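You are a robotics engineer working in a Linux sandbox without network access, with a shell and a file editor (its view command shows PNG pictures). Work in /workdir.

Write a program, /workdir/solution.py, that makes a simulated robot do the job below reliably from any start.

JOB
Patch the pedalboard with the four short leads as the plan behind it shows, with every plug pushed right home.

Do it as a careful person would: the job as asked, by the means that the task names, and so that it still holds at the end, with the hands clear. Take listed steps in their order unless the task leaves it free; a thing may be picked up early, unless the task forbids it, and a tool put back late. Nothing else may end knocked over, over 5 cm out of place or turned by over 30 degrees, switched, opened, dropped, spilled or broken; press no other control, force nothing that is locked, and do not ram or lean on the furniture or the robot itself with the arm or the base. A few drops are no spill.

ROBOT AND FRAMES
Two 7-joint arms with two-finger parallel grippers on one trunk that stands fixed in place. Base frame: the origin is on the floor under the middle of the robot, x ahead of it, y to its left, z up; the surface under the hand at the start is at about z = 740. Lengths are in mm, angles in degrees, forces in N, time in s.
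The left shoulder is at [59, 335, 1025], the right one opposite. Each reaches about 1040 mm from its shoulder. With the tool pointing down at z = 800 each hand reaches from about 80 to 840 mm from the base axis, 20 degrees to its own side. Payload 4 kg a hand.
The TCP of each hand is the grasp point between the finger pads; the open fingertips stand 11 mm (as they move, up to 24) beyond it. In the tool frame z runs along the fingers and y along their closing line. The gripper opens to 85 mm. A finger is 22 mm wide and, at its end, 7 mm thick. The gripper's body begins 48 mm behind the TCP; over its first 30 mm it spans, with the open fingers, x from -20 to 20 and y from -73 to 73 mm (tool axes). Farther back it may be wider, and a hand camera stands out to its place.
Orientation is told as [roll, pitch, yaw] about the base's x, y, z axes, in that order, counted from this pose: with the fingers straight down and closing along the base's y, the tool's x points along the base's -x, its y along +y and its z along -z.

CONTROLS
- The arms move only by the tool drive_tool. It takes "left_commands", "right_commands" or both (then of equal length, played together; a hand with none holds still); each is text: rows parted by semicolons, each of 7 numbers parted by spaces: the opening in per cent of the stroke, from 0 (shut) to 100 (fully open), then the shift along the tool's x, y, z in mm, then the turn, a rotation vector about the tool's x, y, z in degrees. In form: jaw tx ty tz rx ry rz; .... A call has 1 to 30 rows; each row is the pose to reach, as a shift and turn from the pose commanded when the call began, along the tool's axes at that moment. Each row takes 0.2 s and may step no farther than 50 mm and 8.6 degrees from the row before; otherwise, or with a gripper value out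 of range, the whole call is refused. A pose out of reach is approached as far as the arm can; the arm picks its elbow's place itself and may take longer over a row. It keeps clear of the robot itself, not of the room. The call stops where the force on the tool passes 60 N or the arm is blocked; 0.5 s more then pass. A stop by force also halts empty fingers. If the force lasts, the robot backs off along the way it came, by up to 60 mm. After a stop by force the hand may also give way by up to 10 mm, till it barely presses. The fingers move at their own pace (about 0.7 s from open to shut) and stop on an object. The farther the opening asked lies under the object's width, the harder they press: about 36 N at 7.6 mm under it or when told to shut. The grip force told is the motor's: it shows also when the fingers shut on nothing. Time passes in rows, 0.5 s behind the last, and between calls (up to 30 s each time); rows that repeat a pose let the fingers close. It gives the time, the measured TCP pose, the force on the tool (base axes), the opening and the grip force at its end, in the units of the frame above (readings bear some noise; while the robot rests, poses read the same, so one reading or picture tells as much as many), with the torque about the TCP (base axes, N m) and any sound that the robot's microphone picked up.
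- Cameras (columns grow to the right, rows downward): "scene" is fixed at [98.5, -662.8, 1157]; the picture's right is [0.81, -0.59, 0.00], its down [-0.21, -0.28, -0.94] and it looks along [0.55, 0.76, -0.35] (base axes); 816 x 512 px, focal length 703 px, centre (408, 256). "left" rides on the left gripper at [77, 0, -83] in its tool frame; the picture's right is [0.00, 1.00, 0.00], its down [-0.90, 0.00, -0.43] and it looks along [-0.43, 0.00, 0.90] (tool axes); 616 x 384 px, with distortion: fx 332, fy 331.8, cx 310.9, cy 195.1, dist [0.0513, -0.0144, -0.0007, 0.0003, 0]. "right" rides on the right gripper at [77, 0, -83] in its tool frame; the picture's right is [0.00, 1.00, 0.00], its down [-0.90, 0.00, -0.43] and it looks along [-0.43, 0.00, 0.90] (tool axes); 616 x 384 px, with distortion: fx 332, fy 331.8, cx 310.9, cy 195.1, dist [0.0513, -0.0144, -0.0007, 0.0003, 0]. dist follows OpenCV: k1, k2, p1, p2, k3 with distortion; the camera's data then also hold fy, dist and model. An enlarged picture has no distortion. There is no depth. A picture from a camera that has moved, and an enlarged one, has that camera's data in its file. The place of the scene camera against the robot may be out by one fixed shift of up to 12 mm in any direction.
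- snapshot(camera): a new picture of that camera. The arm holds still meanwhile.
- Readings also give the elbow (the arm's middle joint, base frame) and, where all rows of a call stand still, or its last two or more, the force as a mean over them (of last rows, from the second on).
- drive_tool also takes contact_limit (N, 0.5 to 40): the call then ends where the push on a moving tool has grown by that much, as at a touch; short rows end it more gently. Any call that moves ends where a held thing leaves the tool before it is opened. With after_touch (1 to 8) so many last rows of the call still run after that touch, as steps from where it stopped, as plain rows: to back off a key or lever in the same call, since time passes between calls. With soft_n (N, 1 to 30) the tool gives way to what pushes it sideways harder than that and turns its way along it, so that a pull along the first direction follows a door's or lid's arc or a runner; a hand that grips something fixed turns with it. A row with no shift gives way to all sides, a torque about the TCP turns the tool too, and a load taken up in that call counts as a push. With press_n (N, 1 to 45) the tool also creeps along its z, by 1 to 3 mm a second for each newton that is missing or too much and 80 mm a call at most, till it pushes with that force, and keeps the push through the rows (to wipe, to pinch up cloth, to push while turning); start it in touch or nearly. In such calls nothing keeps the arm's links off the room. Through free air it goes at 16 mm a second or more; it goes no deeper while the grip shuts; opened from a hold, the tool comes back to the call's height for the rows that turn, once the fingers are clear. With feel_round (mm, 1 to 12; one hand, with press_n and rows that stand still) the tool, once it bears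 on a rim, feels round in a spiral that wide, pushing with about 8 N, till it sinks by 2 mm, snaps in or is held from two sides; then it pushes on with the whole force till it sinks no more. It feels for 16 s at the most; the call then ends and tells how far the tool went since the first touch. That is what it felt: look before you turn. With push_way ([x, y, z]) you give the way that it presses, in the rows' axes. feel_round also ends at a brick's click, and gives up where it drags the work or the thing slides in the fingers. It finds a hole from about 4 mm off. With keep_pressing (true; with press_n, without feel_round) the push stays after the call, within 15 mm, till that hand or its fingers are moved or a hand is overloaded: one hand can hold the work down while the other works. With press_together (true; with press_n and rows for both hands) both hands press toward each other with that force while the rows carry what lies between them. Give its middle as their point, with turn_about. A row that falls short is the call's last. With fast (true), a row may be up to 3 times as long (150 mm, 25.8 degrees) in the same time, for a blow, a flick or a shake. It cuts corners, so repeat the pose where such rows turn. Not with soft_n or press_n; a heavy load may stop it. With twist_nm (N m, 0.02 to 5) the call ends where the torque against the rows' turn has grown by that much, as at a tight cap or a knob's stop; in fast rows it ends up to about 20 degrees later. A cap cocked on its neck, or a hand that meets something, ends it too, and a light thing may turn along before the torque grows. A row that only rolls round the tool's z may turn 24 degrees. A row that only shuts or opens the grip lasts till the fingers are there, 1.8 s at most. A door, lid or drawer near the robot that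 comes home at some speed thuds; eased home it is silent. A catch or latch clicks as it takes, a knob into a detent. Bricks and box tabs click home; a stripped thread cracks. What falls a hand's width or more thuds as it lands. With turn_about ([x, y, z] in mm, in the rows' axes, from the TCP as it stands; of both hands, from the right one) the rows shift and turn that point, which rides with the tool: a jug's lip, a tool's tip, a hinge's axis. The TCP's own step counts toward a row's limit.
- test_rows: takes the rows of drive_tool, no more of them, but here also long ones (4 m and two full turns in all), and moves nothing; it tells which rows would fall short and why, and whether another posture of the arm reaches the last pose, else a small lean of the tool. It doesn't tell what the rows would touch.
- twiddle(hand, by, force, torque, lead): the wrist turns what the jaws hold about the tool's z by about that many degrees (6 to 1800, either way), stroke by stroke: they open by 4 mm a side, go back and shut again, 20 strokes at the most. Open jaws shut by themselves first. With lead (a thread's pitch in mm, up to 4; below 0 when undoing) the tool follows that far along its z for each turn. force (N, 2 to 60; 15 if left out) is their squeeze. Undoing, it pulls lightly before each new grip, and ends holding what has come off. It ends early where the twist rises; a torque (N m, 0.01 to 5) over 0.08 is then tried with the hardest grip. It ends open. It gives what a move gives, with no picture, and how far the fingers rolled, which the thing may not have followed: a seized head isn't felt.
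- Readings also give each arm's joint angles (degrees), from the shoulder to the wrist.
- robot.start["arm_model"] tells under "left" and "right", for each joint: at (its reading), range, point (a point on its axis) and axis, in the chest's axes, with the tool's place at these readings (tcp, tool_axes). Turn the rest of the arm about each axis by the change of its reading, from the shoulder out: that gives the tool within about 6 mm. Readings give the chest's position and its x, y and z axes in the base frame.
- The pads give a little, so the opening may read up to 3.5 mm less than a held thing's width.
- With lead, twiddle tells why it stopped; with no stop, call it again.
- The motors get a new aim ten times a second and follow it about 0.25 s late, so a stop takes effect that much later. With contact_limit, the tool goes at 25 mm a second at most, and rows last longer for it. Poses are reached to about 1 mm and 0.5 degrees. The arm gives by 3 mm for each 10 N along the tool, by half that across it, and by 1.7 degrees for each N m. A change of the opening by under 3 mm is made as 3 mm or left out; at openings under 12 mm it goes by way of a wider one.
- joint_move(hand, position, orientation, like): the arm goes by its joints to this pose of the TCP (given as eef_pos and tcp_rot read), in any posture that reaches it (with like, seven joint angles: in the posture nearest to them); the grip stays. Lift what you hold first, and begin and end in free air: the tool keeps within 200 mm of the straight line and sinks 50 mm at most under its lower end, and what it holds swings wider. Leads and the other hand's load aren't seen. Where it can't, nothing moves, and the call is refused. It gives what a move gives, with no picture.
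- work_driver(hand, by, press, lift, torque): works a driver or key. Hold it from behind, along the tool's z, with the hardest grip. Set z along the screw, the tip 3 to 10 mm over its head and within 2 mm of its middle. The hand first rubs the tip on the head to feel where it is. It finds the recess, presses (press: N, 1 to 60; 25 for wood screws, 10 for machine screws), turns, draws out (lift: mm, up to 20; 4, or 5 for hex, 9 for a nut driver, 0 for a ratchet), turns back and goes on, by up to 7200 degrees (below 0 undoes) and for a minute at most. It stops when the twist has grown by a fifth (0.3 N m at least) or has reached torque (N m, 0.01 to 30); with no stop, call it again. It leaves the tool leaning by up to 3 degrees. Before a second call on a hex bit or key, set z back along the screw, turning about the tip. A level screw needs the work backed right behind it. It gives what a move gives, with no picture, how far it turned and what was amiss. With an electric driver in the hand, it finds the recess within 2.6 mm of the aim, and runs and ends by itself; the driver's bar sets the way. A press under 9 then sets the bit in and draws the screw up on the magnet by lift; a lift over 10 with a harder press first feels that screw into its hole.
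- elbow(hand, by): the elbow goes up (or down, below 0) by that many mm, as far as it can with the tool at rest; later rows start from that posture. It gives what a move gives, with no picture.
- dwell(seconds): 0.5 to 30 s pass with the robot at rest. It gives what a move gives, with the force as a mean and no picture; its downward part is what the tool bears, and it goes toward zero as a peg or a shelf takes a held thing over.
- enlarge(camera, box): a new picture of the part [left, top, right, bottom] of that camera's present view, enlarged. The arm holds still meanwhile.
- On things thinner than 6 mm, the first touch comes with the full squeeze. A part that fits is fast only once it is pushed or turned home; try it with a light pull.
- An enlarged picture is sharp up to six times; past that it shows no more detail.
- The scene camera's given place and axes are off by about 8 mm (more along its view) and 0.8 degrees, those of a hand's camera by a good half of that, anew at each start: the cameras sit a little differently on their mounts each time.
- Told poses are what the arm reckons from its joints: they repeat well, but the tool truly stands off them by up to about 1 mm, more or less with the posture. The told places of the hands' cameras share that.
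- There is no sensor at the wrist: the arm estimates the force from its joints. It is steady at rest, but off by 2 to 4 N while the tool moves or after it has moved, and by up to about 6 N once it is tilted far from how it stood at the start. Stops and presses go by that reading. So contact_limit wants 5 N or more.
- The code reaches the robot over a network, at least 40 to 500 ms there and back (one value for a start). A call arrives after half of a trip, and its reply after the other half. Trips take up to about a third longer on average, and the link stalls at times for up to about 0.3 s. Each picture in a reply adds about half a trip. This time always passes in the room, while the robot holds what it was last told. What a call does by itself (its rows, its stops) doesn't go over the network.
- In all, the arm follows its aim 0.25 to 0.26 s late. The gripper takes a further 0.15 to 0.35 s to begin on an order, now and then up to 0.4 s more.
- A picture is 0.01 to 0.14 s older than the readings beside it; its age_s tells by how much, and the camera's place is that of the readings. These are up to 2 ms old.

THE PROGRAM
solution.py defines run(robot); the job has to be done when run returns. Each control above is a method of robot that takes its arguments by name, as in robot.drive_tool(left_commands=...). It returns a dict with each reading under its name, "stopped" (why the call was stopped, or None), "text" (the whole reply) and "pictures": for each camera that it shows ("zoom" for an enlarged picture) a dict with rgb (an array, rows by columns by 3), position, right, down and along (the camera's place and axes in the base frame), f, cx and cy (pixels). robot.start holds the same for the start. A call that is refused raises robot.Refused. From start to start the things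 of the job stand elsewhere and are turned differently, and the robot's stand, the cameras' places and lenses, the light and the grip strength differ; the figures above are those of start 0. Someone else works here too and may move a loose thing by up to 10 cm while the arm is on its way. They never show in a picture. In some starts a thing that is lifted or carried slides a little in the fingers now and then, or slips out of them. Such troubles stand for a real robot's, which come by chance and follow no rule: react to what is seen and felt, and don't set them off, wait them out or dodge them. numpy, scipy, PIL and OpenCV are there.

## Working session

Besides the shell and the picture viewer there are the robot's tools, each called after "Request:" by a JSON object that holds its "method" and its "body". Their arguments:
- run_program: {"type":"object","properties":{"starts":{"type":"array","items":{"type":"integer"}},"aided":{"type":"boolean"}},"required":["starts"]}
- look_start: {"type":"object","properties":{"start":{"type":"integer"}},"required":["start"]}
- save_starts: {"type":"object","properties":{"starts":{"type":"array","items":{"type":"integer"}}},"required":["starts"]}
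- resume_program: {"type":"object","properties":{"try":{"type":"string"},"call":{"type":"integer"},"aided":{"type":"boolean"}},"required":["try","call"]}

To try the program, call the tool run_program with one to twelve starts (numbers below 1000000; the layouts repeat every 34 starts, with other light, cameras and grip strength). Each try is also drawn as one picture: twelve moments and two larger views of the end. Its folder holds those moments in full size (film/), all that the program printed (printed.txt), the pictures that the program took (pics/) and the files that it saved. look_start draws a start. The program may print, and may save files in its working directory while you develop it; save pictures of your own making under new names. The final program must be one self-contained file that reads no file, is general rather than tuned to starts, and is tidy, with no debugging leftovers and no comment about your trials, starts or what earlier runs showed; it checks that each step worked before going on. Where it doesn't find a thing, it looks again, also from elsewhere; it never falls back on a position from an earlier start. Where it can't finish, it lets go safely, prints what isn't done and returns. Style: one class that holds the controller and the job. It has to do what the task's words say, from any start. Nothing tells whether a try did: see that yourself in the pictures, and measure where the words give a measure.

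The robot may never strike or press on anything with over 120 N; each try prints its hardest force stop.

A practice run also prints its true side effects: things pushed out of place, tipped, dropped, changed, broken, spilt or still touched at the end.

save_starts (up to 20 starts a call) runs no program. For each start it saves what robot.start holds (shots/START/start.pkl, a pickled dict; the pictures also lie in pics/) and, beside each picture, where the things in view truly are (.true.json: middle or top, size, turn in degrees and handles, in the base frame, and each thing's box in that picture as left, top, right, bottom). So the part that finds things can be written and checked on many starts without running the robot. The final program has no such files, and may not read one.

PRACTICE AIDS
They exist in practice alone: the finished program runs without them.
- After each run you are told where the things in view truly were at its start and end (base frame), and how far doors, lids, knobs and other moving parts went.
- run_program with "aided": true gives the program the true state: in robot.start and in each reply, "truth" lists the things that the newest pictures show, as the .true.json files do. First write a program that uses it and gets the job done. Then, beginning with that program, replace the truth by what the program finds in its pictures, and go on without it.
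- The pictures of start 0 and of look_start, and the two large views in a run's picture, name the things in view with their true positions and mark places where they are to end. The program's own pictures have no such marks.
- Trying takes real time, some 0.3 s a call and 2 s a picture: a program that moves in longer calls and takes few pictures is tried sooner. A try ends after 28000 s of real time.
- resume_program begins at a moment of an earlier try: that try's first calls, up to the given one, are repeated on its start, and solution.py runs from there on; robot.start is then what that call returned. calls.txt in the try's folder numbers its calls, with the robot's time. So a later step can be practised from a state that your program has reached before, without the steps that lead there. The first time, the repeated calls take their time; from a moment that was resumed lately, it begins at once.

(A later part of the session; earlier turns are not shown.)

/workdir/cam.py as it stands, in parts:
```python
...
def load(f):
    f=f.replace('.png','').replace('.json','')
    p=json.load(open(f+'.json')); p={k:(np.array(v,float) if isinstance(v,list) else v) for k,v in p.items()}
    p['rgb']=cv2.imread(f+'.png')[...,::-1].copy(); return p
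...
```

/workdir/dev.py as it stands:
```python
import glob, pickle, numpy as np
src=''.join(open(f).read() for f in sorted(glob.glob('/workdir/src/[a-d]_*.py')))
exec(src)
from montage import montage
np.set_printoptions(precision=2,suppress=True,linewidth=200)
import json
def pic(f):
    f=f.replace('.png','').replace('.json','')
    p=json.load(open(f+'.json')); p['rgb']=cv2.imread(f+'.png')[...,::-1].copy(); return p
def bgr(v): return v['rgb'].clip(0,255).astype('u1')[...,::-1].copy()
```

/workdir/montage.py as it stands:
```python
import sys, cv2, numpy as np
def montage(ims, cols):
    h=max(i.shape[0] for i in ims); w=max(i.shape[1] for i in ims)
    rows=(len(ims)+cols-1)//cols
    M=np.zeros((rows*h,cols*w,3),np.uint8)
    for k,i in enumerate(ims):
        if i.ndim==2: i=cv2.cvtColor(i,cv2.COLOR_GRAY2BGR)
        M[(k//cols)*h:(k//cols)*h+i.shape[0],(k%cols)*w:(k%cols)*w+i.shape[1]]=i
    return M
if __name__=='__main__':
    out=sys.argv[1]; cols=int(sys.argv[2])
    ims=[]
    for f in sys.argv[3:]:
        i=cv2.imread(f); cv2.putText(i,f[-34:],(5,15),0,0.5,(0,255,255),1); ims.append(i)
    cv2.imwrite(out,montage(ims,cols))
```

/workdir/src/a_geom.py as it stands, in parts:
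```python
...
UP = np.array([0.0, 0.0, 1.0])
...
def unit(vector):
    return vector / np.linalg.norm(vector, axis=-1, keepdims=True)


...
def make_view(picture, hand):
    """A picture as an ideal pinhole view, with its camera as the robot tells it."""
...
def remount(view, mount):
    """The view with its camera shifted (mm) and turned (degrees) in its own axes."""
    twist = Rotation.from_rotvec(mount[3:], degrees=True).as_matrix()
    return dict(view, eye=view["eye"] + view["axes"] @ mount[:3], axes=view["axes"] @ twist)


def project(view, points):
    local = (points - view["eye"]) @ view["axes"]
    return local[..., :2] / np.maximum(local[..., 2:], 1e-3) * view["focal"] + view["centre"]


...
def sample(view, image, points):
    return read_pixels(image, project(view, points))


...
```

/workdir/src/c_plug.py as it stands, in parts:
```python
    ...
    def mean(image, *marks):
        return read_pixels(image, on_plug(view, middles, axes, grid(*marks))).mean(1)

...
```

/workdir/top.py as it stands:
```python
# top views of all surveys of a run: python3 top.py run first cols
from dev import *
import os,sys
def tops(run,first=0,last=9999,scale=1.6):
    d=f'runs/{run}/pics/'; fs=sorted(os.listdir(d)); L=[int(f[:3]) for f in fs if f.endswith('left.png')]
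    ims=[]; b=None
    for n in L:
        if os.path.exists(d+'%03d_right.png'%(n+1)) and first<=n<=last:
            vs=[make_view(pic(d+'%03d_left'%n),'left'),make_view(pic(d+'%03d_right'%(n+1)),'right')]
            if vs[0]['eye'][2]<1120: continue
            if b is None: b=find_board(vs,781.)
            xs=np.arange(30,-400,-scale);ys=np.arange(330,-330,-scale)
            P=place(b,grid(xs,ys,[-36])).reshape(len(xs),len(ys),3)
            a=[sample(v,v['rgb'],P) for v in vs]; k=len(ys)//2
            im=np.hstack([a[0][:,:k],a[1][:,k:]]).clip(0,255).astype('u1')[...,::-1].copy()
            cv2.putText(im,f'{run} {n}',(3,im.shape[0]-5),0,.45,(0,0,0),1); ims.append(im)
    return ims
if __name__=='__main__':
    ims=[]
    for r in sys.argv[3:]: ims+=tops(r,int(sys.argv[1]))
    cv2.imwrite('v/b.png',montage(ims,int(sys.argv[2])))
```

Request:
{"method": "run_program", "body": {"starts": [3,14], "aided": true}}

```text
start 3: the program ran to its end; ended at 652 s after 401 calls; force stops 0; side effects: none; picture: runs/012_start3/film.png
truly, at the start (base frame, mm): red patch lead middle [455.0, 81.0, 743.0]; red jack plug middle [454.0, 288.0, 747.0], turned 160.0 degrees; red jack plug middle [457.0, -126.0, 747.0], turned 169.0 degrees; yellow patch lead middle [526.0, 21.0, 743.0]; yellow jack plug middle [535.0, 227.0, 747.0], turned 172.0 degrees; yellow jack plug middle [516.0, -186.0, 747.0], turned 1.0 degrees; green patch lead middle [590.0, 30.0, 743.0]; green jack plug middle [591.0, 237.0, 747.0], turned 163.0 degrees; green jack plug middle [589.0, -177.0, 747.0], turned 18.0 degrees; purple patch lead middle [631.0, 39.0, 743.0]; purple jack plug middle [632.0, 246.0, 747.0], turned 174.0 degrees; purple jack plug middle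 [630.0, -168.0, 747.0], turned 3.0 degrees; red scrap tray middle [548.0, 370.0, 756.0], turned -90.0 degrees; green blade switch middle [483.0, -295.0, 763.0], turned -90.0 degrees; blue shielding can middle [525.0, 565.0, 841.0], turned -90.0 degrees; cream switch tip middle [458.0, -360.0, 748.0], turned -90.0 degrees
truly, at the end (base frame, mm): red patch lead middle [592.0, 140.0, 770.0]; red jack plug middle [705.0, 237.0, 781.0], turned -95.0 degrees; red jack plug middle [675.0, 11.0, 781.0], turned -98.0 degrees; yellow patch lead middle [562.0, -12.0, 764.0]; yellow jack plug middle [682.0, 59.0, 781.0], turned -97.0 degrees; yellow jack plug middle [661.0, -102.0, 781.0], turned -99.0 degrees; green patch lead middle [573.0, 53.0, 761.0]; green jack plug middle [690.0, 124.0, 781.0], turned -97.0 degrees; green jack plug middle [667.0, -54.0, 781.0], turned -99.0 degrees; purple patch lead middle [591.0, 240.0, 762.0]; purple jack plug middle [711.0, 285.0, 781.0], turned -96.0 degrees; purple jack plug middle [696.0, 172.0, 781.0], turned -98.0 degrees; red scrap tray middle [548.0, 370.0, 756.0], turned -90.0 degrees; blue shielding can middle [525.0, 565.0, 841.0], turned -90.0 degrees; green blade switch middle [483.0, -295.0, 763.0], turned -90.0 degrees
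a hand did not reach its place
not done: []
t 651.8

start 14: the program ran to its end; ended at 891 s after 447 calls; force stops 0; side effects: none; picture: runs/012_start14/film.png
truly, at the start (base frame, mm): red patch lead middle [454.0, -64.0, 743.0]; red jack plug middle [431.0, 142.0, 747.0], turned 166.0 degrees; red jack plug middle [477.0, -269.0, 747.0], turned 175.0 degrees; yellow patch lead middle [534.0, -97.0, 743.0]; yellow jack plug middle [538.0, 110.0, 747.0], turned 173.0 degrees; yellow jack plug middle [529.0, -304.0, 747.0], turned 2.0 degrees; green patch lead middle [586.0, -88.0, 743.0]; green jack plug middle [593.0, 119.0, 747.0], turned 159.0 degrees; green jack plug middle [580.0, -295.0, 747.0], turned 20.0 degrees; purple patch lead middle [660.0, 9.0, 743.0]; purple jack plug middle [709.0, 210.0, 747.0], turned -8.0 degrees; purple jack plug middle [610.0, -192.0, 747.0], turned 156.0 degrees; red scrap tray middle [548.0, 220.0, 756.0], turned -90.0 degrees; green blade switch middle [483.0, -445.0, 763.0], turned -90.0 degrees; cream switch tip middle [458.0, -510.0, 748.0], turned -90.0 degrees; blue shielding can middle [525.0, 415.0, 841.0], turned -90.0 degrees
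truly, at the end (base frame, mm): red patch lead middle [572.0, -78.0, 770.0]; red jack plug middle [672.0, 32.0, 781.0], turned -88.0 degrees; red jack plug middle [672.0, -196.0, 781.0], turned -92.0 degrees; yellow patch lead middle [562.0, -234.0, 764.0]; yellow jack plug middle [672.0, -148.0, 781.0], turned -89.0 degrees; yellow jack plug middle [671.0, -310.0, 781.0], turned -91.0 degrees; green patch lead middle [565.0, -168.0, 761.0]; green jack plug middle [672.0, -82.0, 781.0], turned -89.0 degrees; green jack plug middle [671.0, -262.0, 781.0], turned -92.0 degrees; purple patch lead middle [559.0, 19.0, 762.0]; purple jack plug middle [672.0, 80.0, 781.0], turned -88.0 degrees; purple jack plug middle [672.0, -34.0, 781.0], turned -91.0 degrees; green blade switch middle [483.0, -445.0, 763.0], turned -90.0 degrees; red scrap tray middle [548.0, 220.0, 756.0], turned -90.0 degrees; cream switch tip middle [458.0, -510.0, 748.0], turned -90.0 degrees
not done: []
t 889.2
```

```bash
cd /workdir && grep -v -E ' (touch|grip|rest|hold) ' runs/012_start3/log.txt | cut -c1-230 | sed -E 's/ +/ /g' | head -100
```

```text
18 t17 measured [660. 81.1 781.2 0.6] ([730.0, 81.0, 781.0], -89.0) {'left': array([ 2.7, -0.4, -4.3, 0. , -0. , -0.2]), 'right': array([-2.4, 1. , 2.2, -0.1, -0.2, 0.4])} 0.08
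26 t28 inspect [660.1 81.3 781.2 0.6] ([730.0, 81.0, 781.0], -89.0) []
29 t31 CAUGHT ('red', None) 
51 t69 inspect [660. 81.1 781.2 0.6] ([730.0, 81.0, 781.0], -89.0) []
54 t72 CAUGHT ('yellow', None) 
76 t110 inspect [660. 81.3 781.2 0.6] ([730.0, 81.0, 781.0], -89.0) []
79 t113 CAUGHT ('green', None) 
101 t149 inspect [660.1 81.2 781.2 0.6] ([730.0, 81.0, 781.0], -89.0) []
104 t152 CAUGHT ('purple', None) 
126 t188 inspect [659.9 81.3 781.2 0.6] ([730.0, 81.0, 781.0], -89.0) []
144 t218 align l 0 purple 0.67 [-1.2 0.3 21.2 10. 0.2] corr [ 0. -0.3 2. -0.2 -0.4 -0.4] err [0.5 0.7 0.1] {0}
147 t224 soft l 11.9 F [-2.5 0.1 -0.4] Fo -0.5 ([633.0, 276.0, 781.0], 89) ([730.0, 81.0, 781.0], -89.0) ['stops so far: 1']
148 t226 firm l 21.2 F [-14.1 0.4 3. ] Fo -0.6 ([653.0, 276.0, 781.0], 91) ([730.0, 81.0, 781.0], -90.0) ['heard: snap', 'stops so far: 1']
149 t228 firm l 23.4 F [-18.2 2.3 1.1] Fo -0.7 ([675.0, 279.0, 781.0], 90) ([741.0, 81.0, 781.0], -93.0) ['stops so far: 1']
150 t231 firm l 32.5 F [-17.6 4.6 -1.6] Fo -1.3 ([706.0, 283.0, 781.0], 90) ([757.0, 82.0, 781.0], -97.0) ['stops so far: 1']
151 t233 firm l 6.3 F [-28.8 5. -1.2] Fo -0.5 ([711.0, 284.0, 781.0], 89) ([760.0, 82.0, 781.0], -97.0) ['stops so far: 1']
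162 t246 inspect [691.1 91.2 781.2 -7.4] ([760.0, 82.0, 781.0], -97.0) 0p 0.97 -0.0 [0]
180 t275 align r 2 purple 0.64 [-3. 0. 20. 9.5 -0.3] corr [-1.2 -0.2 1.5 -0.1 -0. 3. ] err [ 0.9 -0.1 0.1] {1, 2}
183 t281 soft r 17.2 F [-2.6 -0.7 0.1] Fo 41.8 ([684.0, 173.0, 782.0], 89) ([760.0, 82.0, 781.0], -97.0) ['stops so far: 1']
184 t284 firm r 14.3 F [-17.7 -3.4 3.3] Fo 41.2 ([696.0, 172.0, 781.0], 90) ([760.0, 82.0, 781.0], -97.0) ['heard: snap', 'stops so far: 1']
185 t286 firm r 0.4 F [-28.3 -0.5 1.4] Fo 41.2 ([696.0, 172.0, 781.0], 90) ([760.0, 82.0, 781.0], -97.0) ['stops so far: 1']
193 t298 inspect [690.9 91.2 781.2 -7.4] ([760.0, 82.0, 781.0], -97.0) 0p 0.99 0.2 | 2p 0.98 0.3E [0, 2]
211 t327 align r 6 green 0.67 [-1.9 -0.1 21.7 9.2 -0.3] corr [-0.7 -1.9 3.5 -0. 0.2 0.4] err [ 0.5 0.7 -0.1] {6}
214 t334 soft r 17.6 F [-1.8 0.2 0.3] Fo 40.8 ([654.0, -53.0, 781.0], 89) ([760.0, 82.0, 781.0], -97.0) ['stops so far: 1']
215 t336 firm r 13.8 F [-16.9 -1. 3. ] Fo 40.3 ([667.0, -54.0, 781.0], 90) ([760.0, 82.0, 781.0], -97.0) ['heard: snap', 'stops so far: 1']
216 t338 firm r 2.8 F [-28.2 0.6 2.8] Fo 40.4 ([667.0, -54.0, 781.0], 90) ([760.0, 82.0, 781.0], -97.0) ['stops so far: 1']
224 t348 inspect [690.9 91.3 781.2 -7.3] ([760.0, 82.0, 781.0], -97.0) 0p 0.97 -0.1 | 2p 0.97 0.1 | 6g 1.00 -0.2 [0, 2, 6]
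242 t379 align l 3 green 0.66 [-1.3 0. 19.1 9.8 0.5] corr [-0.3 -1.5 1.8 -0.1 -0.4 0. ] err [0.2 0.6 0.3] {3}
245 t385 soft l 10.3 F [-2.3 0.6 -2. ] Fo 41.7 ([670.0, 126.0, 780.0], 92) ([760.0, 82.0, 781.0], -97.0) ['stops so far: 1']
246 t388 firm l 10.6 F [-19.1 5.2 2.4] Fo 41.1 ([680.0, 125.0, 780.0], 91) ([760.0, 82.0, 781.0], -97.0) ['stops so far: 1']
247 t390 firm l 11.1 F [-24.1 4.8 1.9] Fo 41.0 ([690.0, 124.0, 781.0], 90) ([760.0, 82.0, 781.0], -97.0) ['heard: snap', 'stops so far: 1']
248 t392 firm l 0.9 F [-30.8 6.5 2.5] Fo 40.9 ([690.0, 124.0, 781.0], 90) ([760.0, 82.0, 781.0], -97.0) ['stops so far: 1']
256 t404 inspect [691.1 91.2 781.2 -7.4] ([760.0, 82.0, 781.0], -97.0) 0p 0.99 0.0 | 2p 0.97 0.0 | 6g 1.00 0.3 | 3g 0.98 0.4 [0, 2, 3, 6]
274 t432 align r 7 yellow 0.67 [-2.7 0.2 19. 9.8 0.3] corr [-0.7 -0.2 1.1 0.2 -0.5 -0.1] err [ 1. 0.3 -0.1] {7}
277 t438 soft r 18.6 F [-1.6 -0.1 1.3] Fo 41.2 ([648.0, -101.0, 781.0], 89) ([760.0, 82.0, 781.0], -97.0) ['stops so far: 1']
278 t440 firm r 13.2 F [-17.1 -0.9 4.8] Fo 41.1 ([661.0, -102.0, 781.0], 90) ([760.0, 82.0, 781.0], -97.0) ['heard: snap', 'stops so far: 1']
279 t443 firm r 1.1 F [-28.8 1.1 3.2] Fo 40.8 ([661.0, -102.0, 781.0], 90) ([760.0, 82.0, 781.0], -97.0) ['stops so far: 1']
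287 t454 inspect [691. 91.2 781.2 -7.4] ([760.0, 82.0, 781.0], -97.0) 0p 0.98 0.3 | 2p 0.98 0.1 | 6g 1.00 -0.0 | 3g 0.99 0.4 | 7y 0.85 -0.8 [0, 2, 3, 6, 7]
305 t486 align l 4 yellow 0.66 [ 0.1 0.7 19. 10. 0.4] corr [ 0.7 -1.1 1.1 -0.1 -0.6 0.1] err [0.1 0.9 1. ] {4}
308 t492 soft l 10.4 F [-2.5 2.1 -0.3] Fo 41.6 ([663.0, 61.0, 781.0], 90) ([760.0, 82.0, 781.0], -97.0) ['stops so far: 1']
309 t494 firm l 19.8 F [-14.8 5.6 2.8] Fo 40.7 ([682.0, 59.0, 781.0], 90) ([760.0, 82.0, 781.0], -97.0) ['heard: snap', 'stops so far: 1']
310 t496 firm l 0.8 F [-27.9 7.7 2.7] Fo 40.7 ([682.0, 59.0, 781.0], 90) ([760.0, 82.0, 781.0], -97.0) ['stops so far: 1']
318 t508 inspect [691. 91.2 781.2 -7.4] ([760.0, 82.0, 781.0], -97.0) 0p 0.98 -0.2 | 2p 0.96 0.1 | 6g 0.99 0.0 | 3g 0.98 0.1 | 7y 0.93 -1.1 | 4y 1.00 0.4 [0, 2, 3, 4, 6, 7]
339 t544 align l 1 red 0.66 [-2.1 -0.3 20.5 9. -0. ] corr [-1.9 1.8 1.6 -0. 0.4 0.1] err [ 0.6 -0.2 -0.2] {1}
342 t550 soft l 9.5 F [-2.5 0.8 -1. ] Fo 0.2 ([684.0, 240.0, 782.0], 89) ([760.0, 82.0, 781.0], -97.0) ['stops so far: 2']
343 t552 firm l 21.8 F [-11.8 0.9 1.6] Fo -0.1 ([705.0, 237.0, 781.0], 90) ([760.0, 82.0, 781.0], -97.0) ['heard: snap', 'stops so far: 2']
344 t554 firm l 1.7 F [-27.5 3.2 2.2] Fo -0.1 ([705.0, 237.0, 781.0], 90) ([760.0, 82.0, 781.0], -97.0) ['stops so far: 2']
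352 t565 inspect [691. 91.4 781.2 -7.3] ([760.0, 82.0, 781.0], -97.0) 0p 0.99 -0.3 | 2p 0.96 -0.2 | 6g 1.00 0.1 | 3g 0.99 0.1 | 7y 0.86 -0.7 | 4y 1.00 0.5 | 1r 0.98 -0.7 [0, 1, 2, 3, 4, 6, 7]
362 t585 TROUBLE a hand did not reach its place ['right hand out of reach, approached as far as the arm can: row 1 (row 1: the arm would meet the other arm; short by 9.0 mm and 5.0 degrees)', 'stops so far: 2']
367 t593 inspect [691.1 91.4 781.2 -7.3] ([760.0, 82.0, 781.0], -97.0) 0p 0.98 -0.1 | 2p 0.98 0.0 | 6g 1.00 0.4 | 3g 0.99 -0.2 | 7y 0.87 -0.5 | 4y 1.00 0.7 | 1r 0.98 -0.8 [0, 1, 2, 3, 4, 6, 7]
385 t627 align r 5 red 0.65 [-3.6 0.4 18.8 10.2 -0.3] corr [-1.5 -0.5 1. 0.4 -0.9 -0. ] err [ 0.7 0.8 -0. ] {5}
388 t633 soft r 17.8 F [-1.7 0.2 -0.8] Fo 41.1 ([663.0, 13.0, 781.0], 91) ([760.0, 82.0, 781.0], -97.0) ['stops so far: 2']
389 t635 firm r 12.9 F [-17.6 -2.1 2. ] Fo 40.8 ([675.0, 11.0, 781.0], 90) ([760.0, 82.0, 781.0], -97.0) ['heard: snap', 'stops so far: 2']
390 t637 firm r 0.4 F [-28.8 0.4 0.8] Fo 40.6 ([675.0, 11.0, 781.0], 90) ([760.0, 82.0, 781.0], -97.0) ['stops so far: 2']
398 t648 inspect [691.4 91. 781.2 -7.3] ([760.0, 82.0, 781.0], -97.0) 0p 0.98 0.0 | 2p 0.99 0.3 | 6g 1.00 0.6 | 3g 0.96 0.3 | 7y 0.88 -0.6 | 4y 0.99 0.6 | 1r 0.98 -0.2 | 5r 1.00 0.5 [0, 1, 2, 3, 4, 5, 6, 7]
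```

```bash
cd /workdir && grep -E ' (touch|grip|rest|hold) ' runs/012_start3/log.txt | sed -n '17,22p;41,44p' | sed -E 's/ +/ /g' | cut -c1-220; awk '/^13[0-9] /,/^14[5-9] /' runs/012_start3/detail.txt | sed -E 's/ +/ /g' | cut -c1-210 | head -48; grep -B3 'out of reach' runs/012_start3/detail.txt | sed -E 's/ +/ /g'| cut -c1-260
```

```text
133 t199 rest r d [ 0.6 -0.3 0.2 -0.1 0.1 -0.5] F [-0.3 -1.7 3.3] 0.0 [19.9 47. 49. ] [ 0.6 -5. -35. ] 
134 t201 hold r d [ 0.8 -0.7 0.1 0.1 -0.9 -2.2] F [-1.1 -7.3 30.9] 0.0 stopped in row 7 (right hand): the arm w [19.9 47. 49. ] [ 0.6 -5. -35. ] 
139 t211 touch l d [-0.1 -0.8 -2.3 0. -0.1 0.1] F [-1.6 -0.4 -0.3] 28.5 stopped in row 5 (left hand): the force [-121. 189.9 -14. ] [ 92.3 -10. 0. ] 
141 t214 grip l d [-0. -0.8 0.2 -0.1 -0.1 0.1] F [-1.7 0.3 -1.6] 14.1 [-121. 189.9 -14. ] [ 92.3 -10. 0. ] ([536.0, 287.0, 747.0], 90) 
169 t256 rest l d [ 1.8 0.1 0.4 -0.2 -0.5 0.3] F [-2.6 2.3 4.5] 0.0 [ 19.9 217. 49. ] [-7.3 -5. 35. ] 
170 t258 hold l d [ 1. 0.5 0.1 -1.4 -2.4 1. ] F [ 1.2 2.7 33.7] 0.0 [ 19.9 217. 49. ] [-7.3 -5. 35. ] 
328 t524 rest r d [ 0.1 -0. 0.2 0.3 -0.3 -0.3] F [1.6 0.1 4.2] 0.0 [19.9 11. 49. ] [ -7.4 -5. -35. ] 
329 t527 hold r d [-0. -0.5 0.1 0.4 -1.3 -2. ] F [-0.1 -5.9 31.2] 0.0 stopped in row 7 (right hand): the arm w [19.9 11. 49. ] [ -7.4 -5. -35. ] 
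334 t537 touch l d [-0.3 -0.8 -2. -0.2 0.2 -0. ] F [-1.3 0.4 0.1] 28.5 stopped in row 5 (left hand): the force [-411.7 123.5 -14. ] [ 89.5 -10. 0. ] 
336 t539 grip l d [-0.5 -0.9 -0.2 0.3 0.2 -0. ] F [-1.9 0.1 -1.9] 14.1 [-411.7 123.5 -14. ] [ 89.5 -10. 0. ] ([299.0, 283.0, 747.0], 90) 
130 195.2 drive_tool {'right_commands': 9}
 l [388.5, 213.2, 1060.8] [-0.2, 0.0, 0.9] F [-2.6, 1.4, -1.1] 84.9 [58.2, 6.2, 44.0, 98.7, 175.3, -76.8, -14.2]
 r [639.8, 127.4, 894.1] [34.8, -4.0, -2.4] F [0.7, 0.2, -1.0] 0.0 [10.7, 59.1, -40.1, 60.4, 8.0, 45.2, 147.2]
132 197.1 drive_tool {'right_commands': 4}
 l [388.5, 213.2, 1060.8] [-0.2, 0.0, 0.9] F [-2.5, 1.5, -1.2] 84.9 [58.2, 6.2, 44.0, 98.7, 175.3, -76.8, -14.2]
 r [679.8, 128.4, 838.6] [35.2, -3.8, -2.4] F [0.6, 0.0, -0.4] 0.0 [11.6, 67.9, -40.0, 51.2, 9.0, 46.6, 151.4]
133 198.6 drive_tool {'press_n': 10.0, 'push_way': [0.07, -0.58, 0.82], 'right_commands': 4}
 l [388.3, 213.2, 1060.9] [-0.2, 0.0, 0.9] F [-2.4, 1.3, -1.2] 84.9 [58.2, 6.2, 44.0, 98.7, 175.3, -76.8, -14.2]
 r [680.1, 127.9, 830.4] [35.6, -4.0, -2.4] F [-1.4, -3.6, 7.3] 0.0 [11.1, 68.6, -40.4, 51.9, 9.1, 45.3, 152.0]
134 201.2 drive_tool {'press_n': 42.0, 'push_way': [0.07, -0.58, 0.81], 'keep_pressing': 1.0, 'right_commands': 7}
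 l [388.5, 213.2, 1060.4] [-0.2, 0.1, 0.9] F [-2.8, -0.5, -0.4] 84.9 [58.2, 6.3, 44.0, 98.7, 175.3, -76.7, -14.1]
 r [680.3, 127.5, 830.3] [37.3, -4.7, -2.9] F [0.2, -0.9, 2.5] 0.0 [9.6, 68.6, -41.8, 54.5, 9.3, 42.1, 152.6]
 !! stopped in row 7 (right hand): the arm was blocked (hand on something outside); the commanded pose is now the measured one ['stops so far: 1', 'stopped in row 7 (right hand): the arm was blocked (hand on so
135 205.8 drive_tool {'left_commands': 14}
 l [537.9, 255.9, 850.8] [0.0, -9.7, 91.5] F [-2.9, 0.3, -0.1] 28.5 [46.9, 47.5, 55.7, 94.2, 147.2, -59.5, -75.2]
 r [680.3, 127.6, 830.4] [37.2, -4.9, -2.9] F [0.6, 0.2, 2.6] 0.0 [9.7, 68.4, -41.7, 54.8, 9.4, 41.9, 152.5]
 !! None ['stops so far: 1']
137 207.7 drive_tool {'left_commands': 4}
 l [538.0, 266.3, 786.9] [0.1, -10.3, 92.4] F [-2.0, -0.6, 0.0] 28.5 [44.1, 53.3, 51.9, 96.9, 142.1, -52.2, -72.6]
 r [680.3, 127.6, 830.4] [37.2, -4.9, -2.9] F [0.5, 0.2, 2.8] 0.0 [9.7, 68.4, -41.7, 54.8, 9.4, 41.9, 152.6]
 !! None ['stops so far: 1']
138 209.2 drive_tool {'contact_limit': 8.0, 'left_commands': 4}
 l [537.5, 269.5, 770.5] [-0.3, -10.0, 92.4] F [-1.9, 0.6, -1.6] 28.5 [43.2, 54.4, 50.6, 98.1, 140.3, -49.5, -71.1]
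 r [680.3, 127.6, 830.4] [37.2, -4.8, -2.9] F [0.7, 0.4, 2.5] 0.0 [9.7, 68.4, -41.7, 54.8, 9.4, 41.9, 152.6]
 !! None ['stops so far: 1']
139 211.2 drive_tool {'contact_limit': 6.0, 'left_commands': 5}
 l [537.1, 268.9, 765.0] [-0.1, -10.1, 92.4] F [-1.6, -0.4, -0.3] 28.5 [43.1, 55.0, 50.3, 98.0, 140.0, -49.3, -71.0]
 r [680.3, 127.6, 830.4] [37.2, -4.8, -2.9] F [1.2, 0.7, 1.0] 0.0 [9.7, 68.4, -41.7, 54.8, 9.4, 41.9, 152.5]
 !! stopped in row 5 (left hand): the force on the tool changed by as much as was asked; the commanded pose now lies on the row's line, as far along as the tool got ['stops so far: 1', "stopped in row 5 (left h
140 212.1 drive_tool {'left_commands': 1}
 l [537.1, 268.8, 767.7] [-0.1, -10.1, 92.3] F [-1.6, 0.3, -1.7] 28.5 [43.2, 54.8, 50.5, 98.0, 140.2, -49.5, -71.1]
 r [680.2, 127.5, 830.4] [37.2, -4.9, -2.9] F [0.9, 0.4, 0.5] 0.0 [9.7, 68.4, -41.7, 54.8, 9.4, 41.9, 152.5]
 !! None ['stops so far: 1']
141 213.6 drive_tool {'left_commands': 2}
 l [537.2, 268.9, 767.5] [-0.1, -10.1, 92.3] F [-1.7, 0.3, -1.6] 14.1 [43.2, 54.8, 50.5, 98.0, 140.2, -49.5, -71.1]
 r [680.2, 127.5, 830.5] [37.2, -4.9, -2.9] F [0.6, 0.1, 0.1] 0.0 [9.7, 68.4, -41.6, 54.8, 9.4, 41.9, 152.5]
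 !! None ['stops so far: 1']
142 217.8 drive_tool {'left_commands': 18}
 l [589.3, 278.9, 799.6] [-10.5, -9.4, 2.5] F [-0.3, 2.0, 1.1] 14.1 [7.0, 41.3, 11.5, 99.5, 147.3, -34.4, 25.8]
 r [680.3, 127.5, 830.6] [37.2, -4.9, -2.9] F [1.6, -0.3, -0.6] 0.0 [9.7, 68.4, -41.6, 54.8, 9.4, 41.9, 152.5]
 !! None ['stops so far: 1']
145 220.3 drive_tool {'left_commands': 1}
361 583.8 drive_tool {'right_commands': 19}
 l [718.9, 155.8, 830.1] [-36.8, -5.8, -4.4] F [0.3, 3.0, 42.1] 0.0 [16.0, 67.2, 45.7, 56.9, 101.0, -86.4, 36.8]
 r [377.3, 77.8, 867.6] [-0.1, -9.4, -128.4] F [-0.7, 0.4, 0.1] 28.5 [44.5, 45.3, -13.9, 74.5, 9.6, 70.8, -7.5]
 !! None ['right hand out of reach, approached as far as the arm can: row 18 (row 18: the arm would meet the other arm; short by 6.0 mm and 3.0 degrees)', 'stops so far: 2']
362 584.7 drive_tool {'right_commands': 2}
 l [718.9, 155.8, 830.1] [-36.8, -5.8, -4.4] F [0.3, 3.0, 42.3] 0.0 [16.0, 67.2, 45.7, 56.9, 101.0, -86.4, 36.9]
 r [377.2, 77.5, 867.4] [-0.1, -9.4, -128.3] F [-0.7, 0.4, 0.1] 28.5 [44.4, 45.3, -13.9, 74.6, 9.6, 70.8, -7.4]
 !! None ['right hand out of reach, approached as far as the arm can: row 1 (row 1: the arm would meet the other arm; short by 9.0 mm and 5.0 degrees)', 'stops so far: 2']
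```

```bash
cd /workdir && grep -E 'CAUGHT|pulled|TROUBLE|UNSEEN|feel|GAVE|hold .*stopped' runs/012_start14/log.txt | sed -E 's/ +/ /g' | cut -c1-230; grep -E 'inspect' runs/012_start14/log.txt | sed -E 's/ +/ /g' | cut -c1-70; grep -E 'touch|grip' runs/012_start14/log.txt | sed -E 's/ +/ /g' | cut -c1-190 | sed -n '13,30p';  ls runs/012_start3/pics | sed -n '28,42p' | tr '\n' ' '; sed -i 's/if vs\[0\]\[.eye.\]\[2\]<1120: continue/if vs[0]["eye"][2]<1120 or vs[0]["axes"][2,2]>-0.8: continue/' top.py; python3 top.py 0 5 012_start14
```

```text
30 t57 CAUGHT ('red', None) 
55 t104 CAUGHT ('yellow', None) 
80 t151 CAUGHT ('green', None) 
105 t197 CAUGHT ('purple', np.float64(180.0)) 
115 t227 pulled r d [-34.5 -42.8 1.7 0.8 1.4 0.3] F [ 7.8 15.2 -1.1] 14.0 [-143.6 -25. -11. ] [-126.4 0. -0.2] ([748.0, -115.0, 781.0], -91.0)
126 t246 CAUGHT ('purple', np.float64(217.5)) 
136 t274 pulled r d [-38.6 -52.7 -0.1 -0.3 0.1 -0. ] F [-0.6 0.4 -0.3] 13.7 [-183.8 -44.9 -11.7] [-125.8 0.1 0.1] ([746.0, -115.0, 781.0], -90.0)
147 t291 CAUGHT ('purple', None) 
174 t341 CAUGHT ('purple', None) 
27 t52 inspect [ 680.2 -113.5 781.8 -1.4] ([750.0, -114.0, 781.0], -91
52 t99 inspect [ 680.1 -113.6 781.8 -1.4] ([750.0, -114.0, 781.0], -91
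77 t147 inspect [ 680.1 -113.6 781.8 -1.4] ([750.0, -114.0, 781.0], -9
102 t193 inspect [ 680. -113.5 781.8 -1.4] ([750.0, -114.0, 781.0], -9
123 t241 inspect [ 677.9 -114.7 781.8 -0.8] ([748.0, -115.0, 781.0], -
144 t287 inspect [ 675.7 -116.1 781.8 -0.3] ([746.0, -115.0, 781.0], -
171 t336 inspect [ 675.8 -116.1 781.8 -0.3] ([746.0, -115.0, 781.0], -
196 t382 inspect [ 675.6 -116. 781.8 -0.3] ([746.0, -115.0, 781.0], -9
227 t444 inspect [ 675.8 -115.8 781.8 -0.2] ([746.0, -115.0, 781.0], -
258 t507 inspect [ 675.7 -116. 781.8 -0.2] ([746.0, -115.0, 781.0], -9
289 t569 inspect [ 675.7 -116.2 781.8 -0.4] ([746.0, -115.0, 781.0], -
320 t632 inspect [ 675.9 -116.1 781.8 -0.3] ([746.0, -115.0, 781.0], -
351 t693 inspect [ 676. -116.1 781.8 -0.3] ([747.0, -115.0, 781.0], -9
382 t757 inspect [ 676.1 -116. 781.8 -0.4] ([747.0, -115.0, 781.0], -9
413 t818 inspect [ 676.2 -116. 781.8 -0.3] ([747.0, -115.0, 781.0], -9
444 t884 inspect [ 675.9 -116.1 781.8 -0.3] ([747.0, -115.0, 781.0], -
112 t216 touch r d [ 0.2 0.1 -2.8 0.1 -0. -0.2] F [-0.1 -0.4 3.4] 28.4 [-64.7 -67.2 -15.5] [-104.6 0. 0. ] 
114 t219 grip r d [ 0. 0.2 -1.5 -0.4 0. -0.2] F [-0. -0.3 1.1] 14.0 [-64.7 -67.2 -15.5] [-104.6 0. 0. ] ([610.0, -192.0, 747.0], 90) 
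133 t267 touch r d [ 0.2 0. -2.7 -0.1 0.2 0.1] F [-1.7 1. 4.8] 27.7 [-174.1 -57.2 -15.5] [-124.5 0. 0. ] 
135 t270 grip r d [-0. -0.2 -2.2 0. 0.1 0.1] F [-0. 0.6 1.3] 13.7 [-174.1 -57.2 -15.5] [-124.5 0. 0. ] ([495.0, -180.0, 747.0], 90) 
152 t305 touch l d [ 0.1 0.4 -2.9 -0.3 -0.2 -0. ] F [-0.8 -0.5 3.8] 21.2 [-29.7 241.3 -10.2] [62. 0. 27.] 
154 t308 grip l d [ 1.4 0.1 1.8 -0.3 -0.2 0.4] F [-0. -1.2 3.2] 0.0 stopped in row 1 (left hand): the held t [-29.7 241.3 -10.2] [62. 0. 27.] ([669.0, 130.0, 747.0], 90) 
160 t318 touch r d [ 0.1 0.6 -2.8 0.1 0.3 -0. ] F [-0.1 0.6 1.5] 28.4 [-219.5 -94.6 -15.5] [-123.1 0. 0. ] 
162 t321 grip r d [-0. 0.8 -1.8 0.1 0.3 0.1] F [-0.1 0.7 0.3] 13.7 [-219.5 -94.6 -15.5] [-123.1 0. 0. ] ([448.0, -220.0, 747.0], 90) 
179 t354 touch l d [-0. -0. -2.5 -0.2 -0.2 0.4] F [-0.7 -0.3 3.8] 21.6 [-47.2 183.5 -12.4] [69.6 0. 12. ] 
181 t357 grip l d [-0.2 -0.1 -2.5 -0.2 -0.2 0.3] F [-0.6 -0.9 1.2] 14.0 [-47.2 183.5 -12.4] [69.6 0. 12. ] ([638.0, 79.0, 747.0], 90) 
185 t363 touch r d [ 0.3 -0.1 -2.8 -0. 0. -0. ] F [-0.4 0.6 3.1] 28.1 [-131.3 -192.8 -15.5] [-93.4 0. 0. ] 
187 t366 grip r d [ 0.2 0. -1.7 -0. 0. -0. ] F [0.1 0.4 0.5] 13.7 [-131.3 -192.8 -15.5] [-93.4 0. 0. ] ([543.0, -321.0, 747.0], 91) 
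209 t411 touch l d [ 1. -0.3 -2.8 0.3 -0.2 0.1] F [-1.5 -0.9 2.3] 28.4 [-123.6 188.8 -14. ] [ 91.3 -10. 0. ] 
211 t414 grip l d [ 1.2 -0.5 -1.9 0.3 -0.1 0.1] F [-1.7 -1.1 0.3] 14.0 [-123.6 188.8 -14. ] [ 91.3 -10. 0. ] ([553.0, 91.0, 747.0], 90) 
240 t473 touch r d [ 0.7 -0. -3.1 0. 0.4 0.1] F [-1. 0. 4.2] 28.1 [-170.2 -103.7 -14. ] [-85.5 -10. 0. ] 
242 t476 grip r d [-0.1 0.4 -1.8 0.1 0.4 0.1] F [0.7 0.6 0.7] 14.0 [-170.2 -103.7 -14. ] [-85.5 -10. 0. ] ([505.0, -235.0, 747.0], 90) 
271 t536 touch r d [ 1.1 -0.3 -2.9 -0.1 0.3 0.1] F [-1.8 1.4 2.5] 28.1 [-255.2 -183.5 -14. ] [-91.9 -10. 0. ] 
273 t539 grip r d [ 1. 0.2 -1.3 -0.1 0.2 0.1] F [-0.8 -0.3 0.5] 14.0 [-255.2 -183.5 -14. ] [-91.9 -10. 0. ] ([420.0, -314.0, 747.0], 90) 
019_left.png 020_right.json 020_right.png 023_left.json 023_left.png 024_right.json 024_right.png 025_zoom.json 025_zoom.png 026_zoom.json 026_zoom.png 029_left.json 029_left.png 030_right.json 030_right.png 
```

View /workdir/v/b.png

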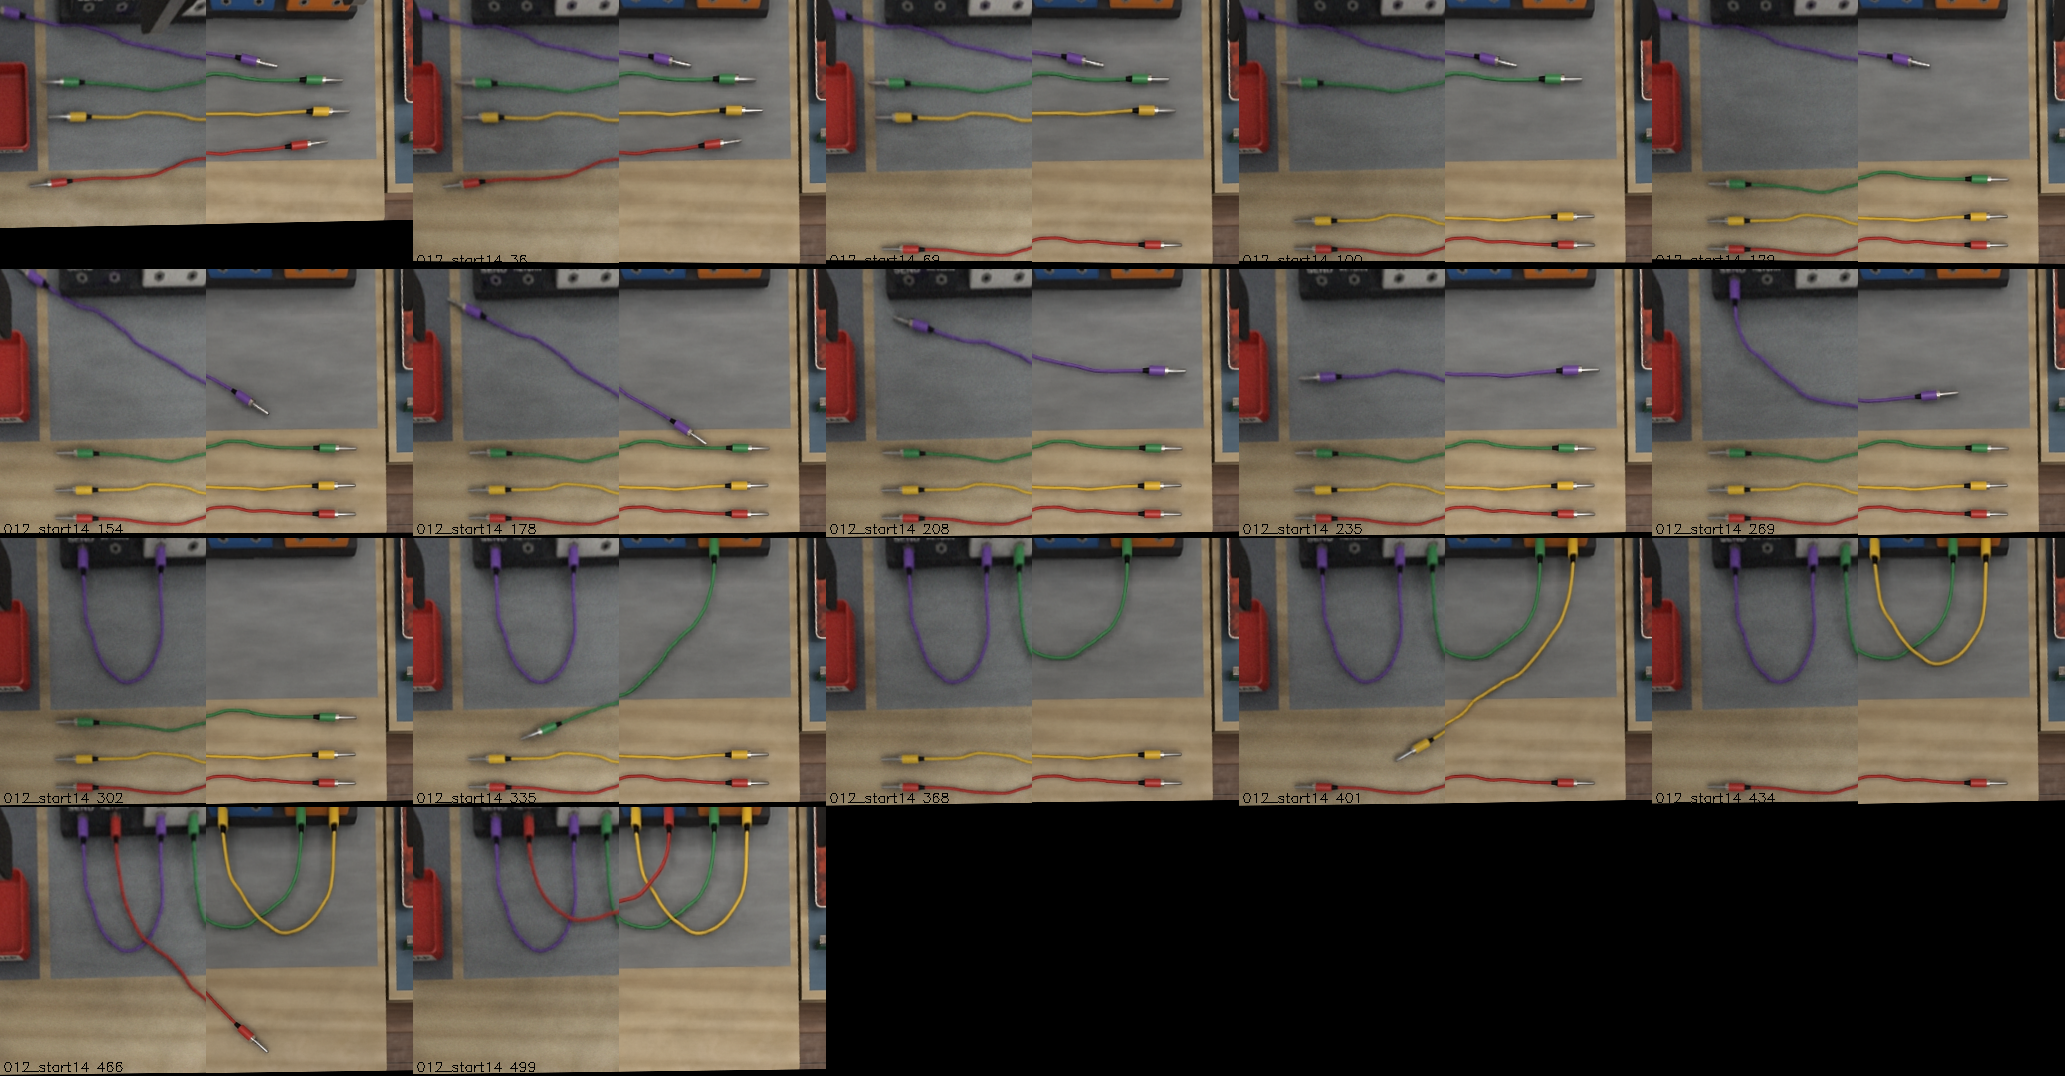

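```bash
cd /workdir && ls runs/012_start14/pics | grep zoom | head -4; python3 - <<'E'
import cv2,glob
from montage import montage
fs=['runs/012_start3/pics/025_zoom.png','runs/012_start3/pics/026_zoom.png']
cv2.imwrite('v/a.png',montage([cv2.imread(f)[::-1,::-1] for f in fs],2))
E
grep -A2 -E '^(1[0-9]|2[0-9]) ' runs/012_start3/detail.txt | sed -E 's/ +/ /g' | cut -c1-160 | sed -n '10,30p'
```

```text
029_zoom.json
029_zoom.png
030_zoom.json
030_zoom.png
19 22.2 drive_tool {'left_commands': 16, 'right_commands': 16}
 l [618.3, 206.7, 951.7] [-0.3, -51.9, -9.3] F [1.1, -0.1, 0.4] 85.2 [-7.4, 26.5, -28.7, 124.8, 144.9, 26.2, 36.4]
 r [622.2, -44.2, 950.3] [-0.6, -52.1, 11.1] F [4.5, 2.5, -1.2] 85.2 [42.5, 30.0, 7.9, 112.5, 120.6, 20.0, 39.0]
24 27.9 drive_tool {'left_commands': 9, 'right_commands': 9}
 l [578.0, 213.8, 956.0] [0.0, -0.1, 0.7] F [-3.0, -0.9, -1.1] 85.2 [43.4, 43.6, 59.9, 77.5, 142.6, -79.6, 15.1]
 r [580.8, -54.5, 957.0] [0.2, 0.0, 0.5] F [-0.2, 0.2, 0.8] 85.2 [14.0, 45.7, -31.1, 60.0, 21.9, 79.4, 139.5]
27 30.9 drive_tool {'left_commands': 6, 'right_commands': 6}
 l [389.5, 214.2, 1061.0] [-0.2, -0.2, 0.8] F [-0.1, 0.7, -3.2] 85.2 [84.6, 13.5, 81.0, 99.3, 166.3, -78.7, -1.9]
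 r [391.5, -56.2, 1061.8] [0.2, -0.2, 0.5] F [0.4, 0.9, 0.9] 85.2 [13.1, 20.5, -37.9, 83.0, 12.6, 80.5, 129.2]
```

View /workdir/v/a.png

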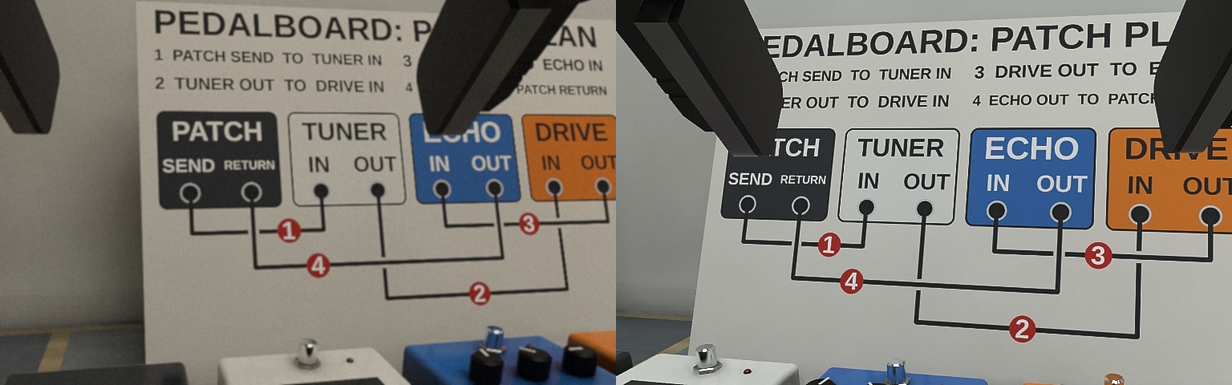

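```bash
cd /workdir && cat > t9.py <<'E'
from dev import *
D=pickle.load(open('runs/012_start3/data.pkl','rb'))[0]; m=D['mounts']; b=D['board']
L=remount(make_view(pic('runs/012_start3/pics/025_zoom'),'left'),m['left']); R=remount(make_view(pic('runs/012_start3/pics/026_zoom'),'right'),m['right'])
pl=[(190,192),(251,191),(321,190),(377,189),(442,189),(495,188),(555,187),(602,187),(386,297),(567,289),(256,267),(503,258),(192,233)]
pr=[(748,204),(801,205),(866,207),(924,208),(996,210),(1060,212),(1140,214),(1211,216),(918,321),(1137,336),(795,277),(1058,292),(745,242)]
P=[]
for a,c in zip(pl,pr):
    a=np.array([615-a[0],383-a[1]]); c=np.array([615-(c[0]-616),383-c[1]])
    f=least_squares(lambda p:np.r_[project(L,p)-a,project(R,p)-c],[900,0,880]); P.append(f.x); print(f.x,f.fun.round(1))
P=np.array(P); c=P[:8].mean(0); n=np.linalg.svd(P-P.mean(0))[2][2]; n*=np.sign(n[0]); print(c,n,np.degrees(np.arcsin(n[2])),np.degrees(np.arctan2(n[1],n[0])))
u=unit(np.cross(UP,n)); v=np.cross(n,u); print(u,v); print(((P-c)@np.array([u,v]).T).round(1))
us=np.arange(230,-230,-.5); vs=np.arange(130,-150,-.5)
pts=c+us[None,:,None]*u+vs[:,None,None]*v
im=np.maximum(sample(R,R['rgb'],pts),0); cv2.imwrite('v/a.png',im.clip(0,255).astype('u1')[...,::-1])
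E
python3 t9.py
```

```text
[886.   190.48 885.57] [-0.  -0.4 -0.   0.5]
[885.98 144.5  885.71] [-0.  -0.2 -0.   0.3]
[884.61  89.97 885.72] [-0.  -0.3 -0.   0.3]
[884.89  44.17 885.9 ] [-0.  -0.1 -0.   0.1]
[883.81 -10.41 885.61] [ 0.   0.4  0.  -0.3]
[882.9  -56.47 885.66] [ 0.   0.2  0.  -0.1]
[ 882.64 -111.1   885.73] [ 0.   0.2  0.  -0.2]
[ 884.61 -157.73  885.11] [ 0.   0.6  0.  -0.5]
[858.88  43.05 806.26] [-0. -0. -0.  0.]
[ 855.06 -110.95  807.02] [ 0.   0.6  0.  -0.5]
[867.59 143.66 831.96] [ 0.   0.2  0.  -0.2]
[864.65 -57.34 832.06] [ 0.   0.3  0.  -0.2]
[876.95 190.1  856.51] [-0.  -0.5 -0.   0.6]
[884.43  16.68 885.63] [ 0.95 -0.01 -0.32] -18.88870286085838 -0.6175427596955161
[ 0.01  1.   -0.  ] [ 0.32 -0.    0.95]
[[ 173.8   -0.1]
 [ 127.8    0.1]
 [  73.3   -0.1]
 [  27.5    0.3]
 [ -27.1   -0.1]
 [ -73.2   -0.2]
 [-127.8   -0. ]
 [-174.4    0.2]
 [  26.1  -83.5]
 [-127.9  -83.4]
 [ 126.8  -56.7]
 [ -74.2  -56.8]
 [ 173.3  -30.6]]
```

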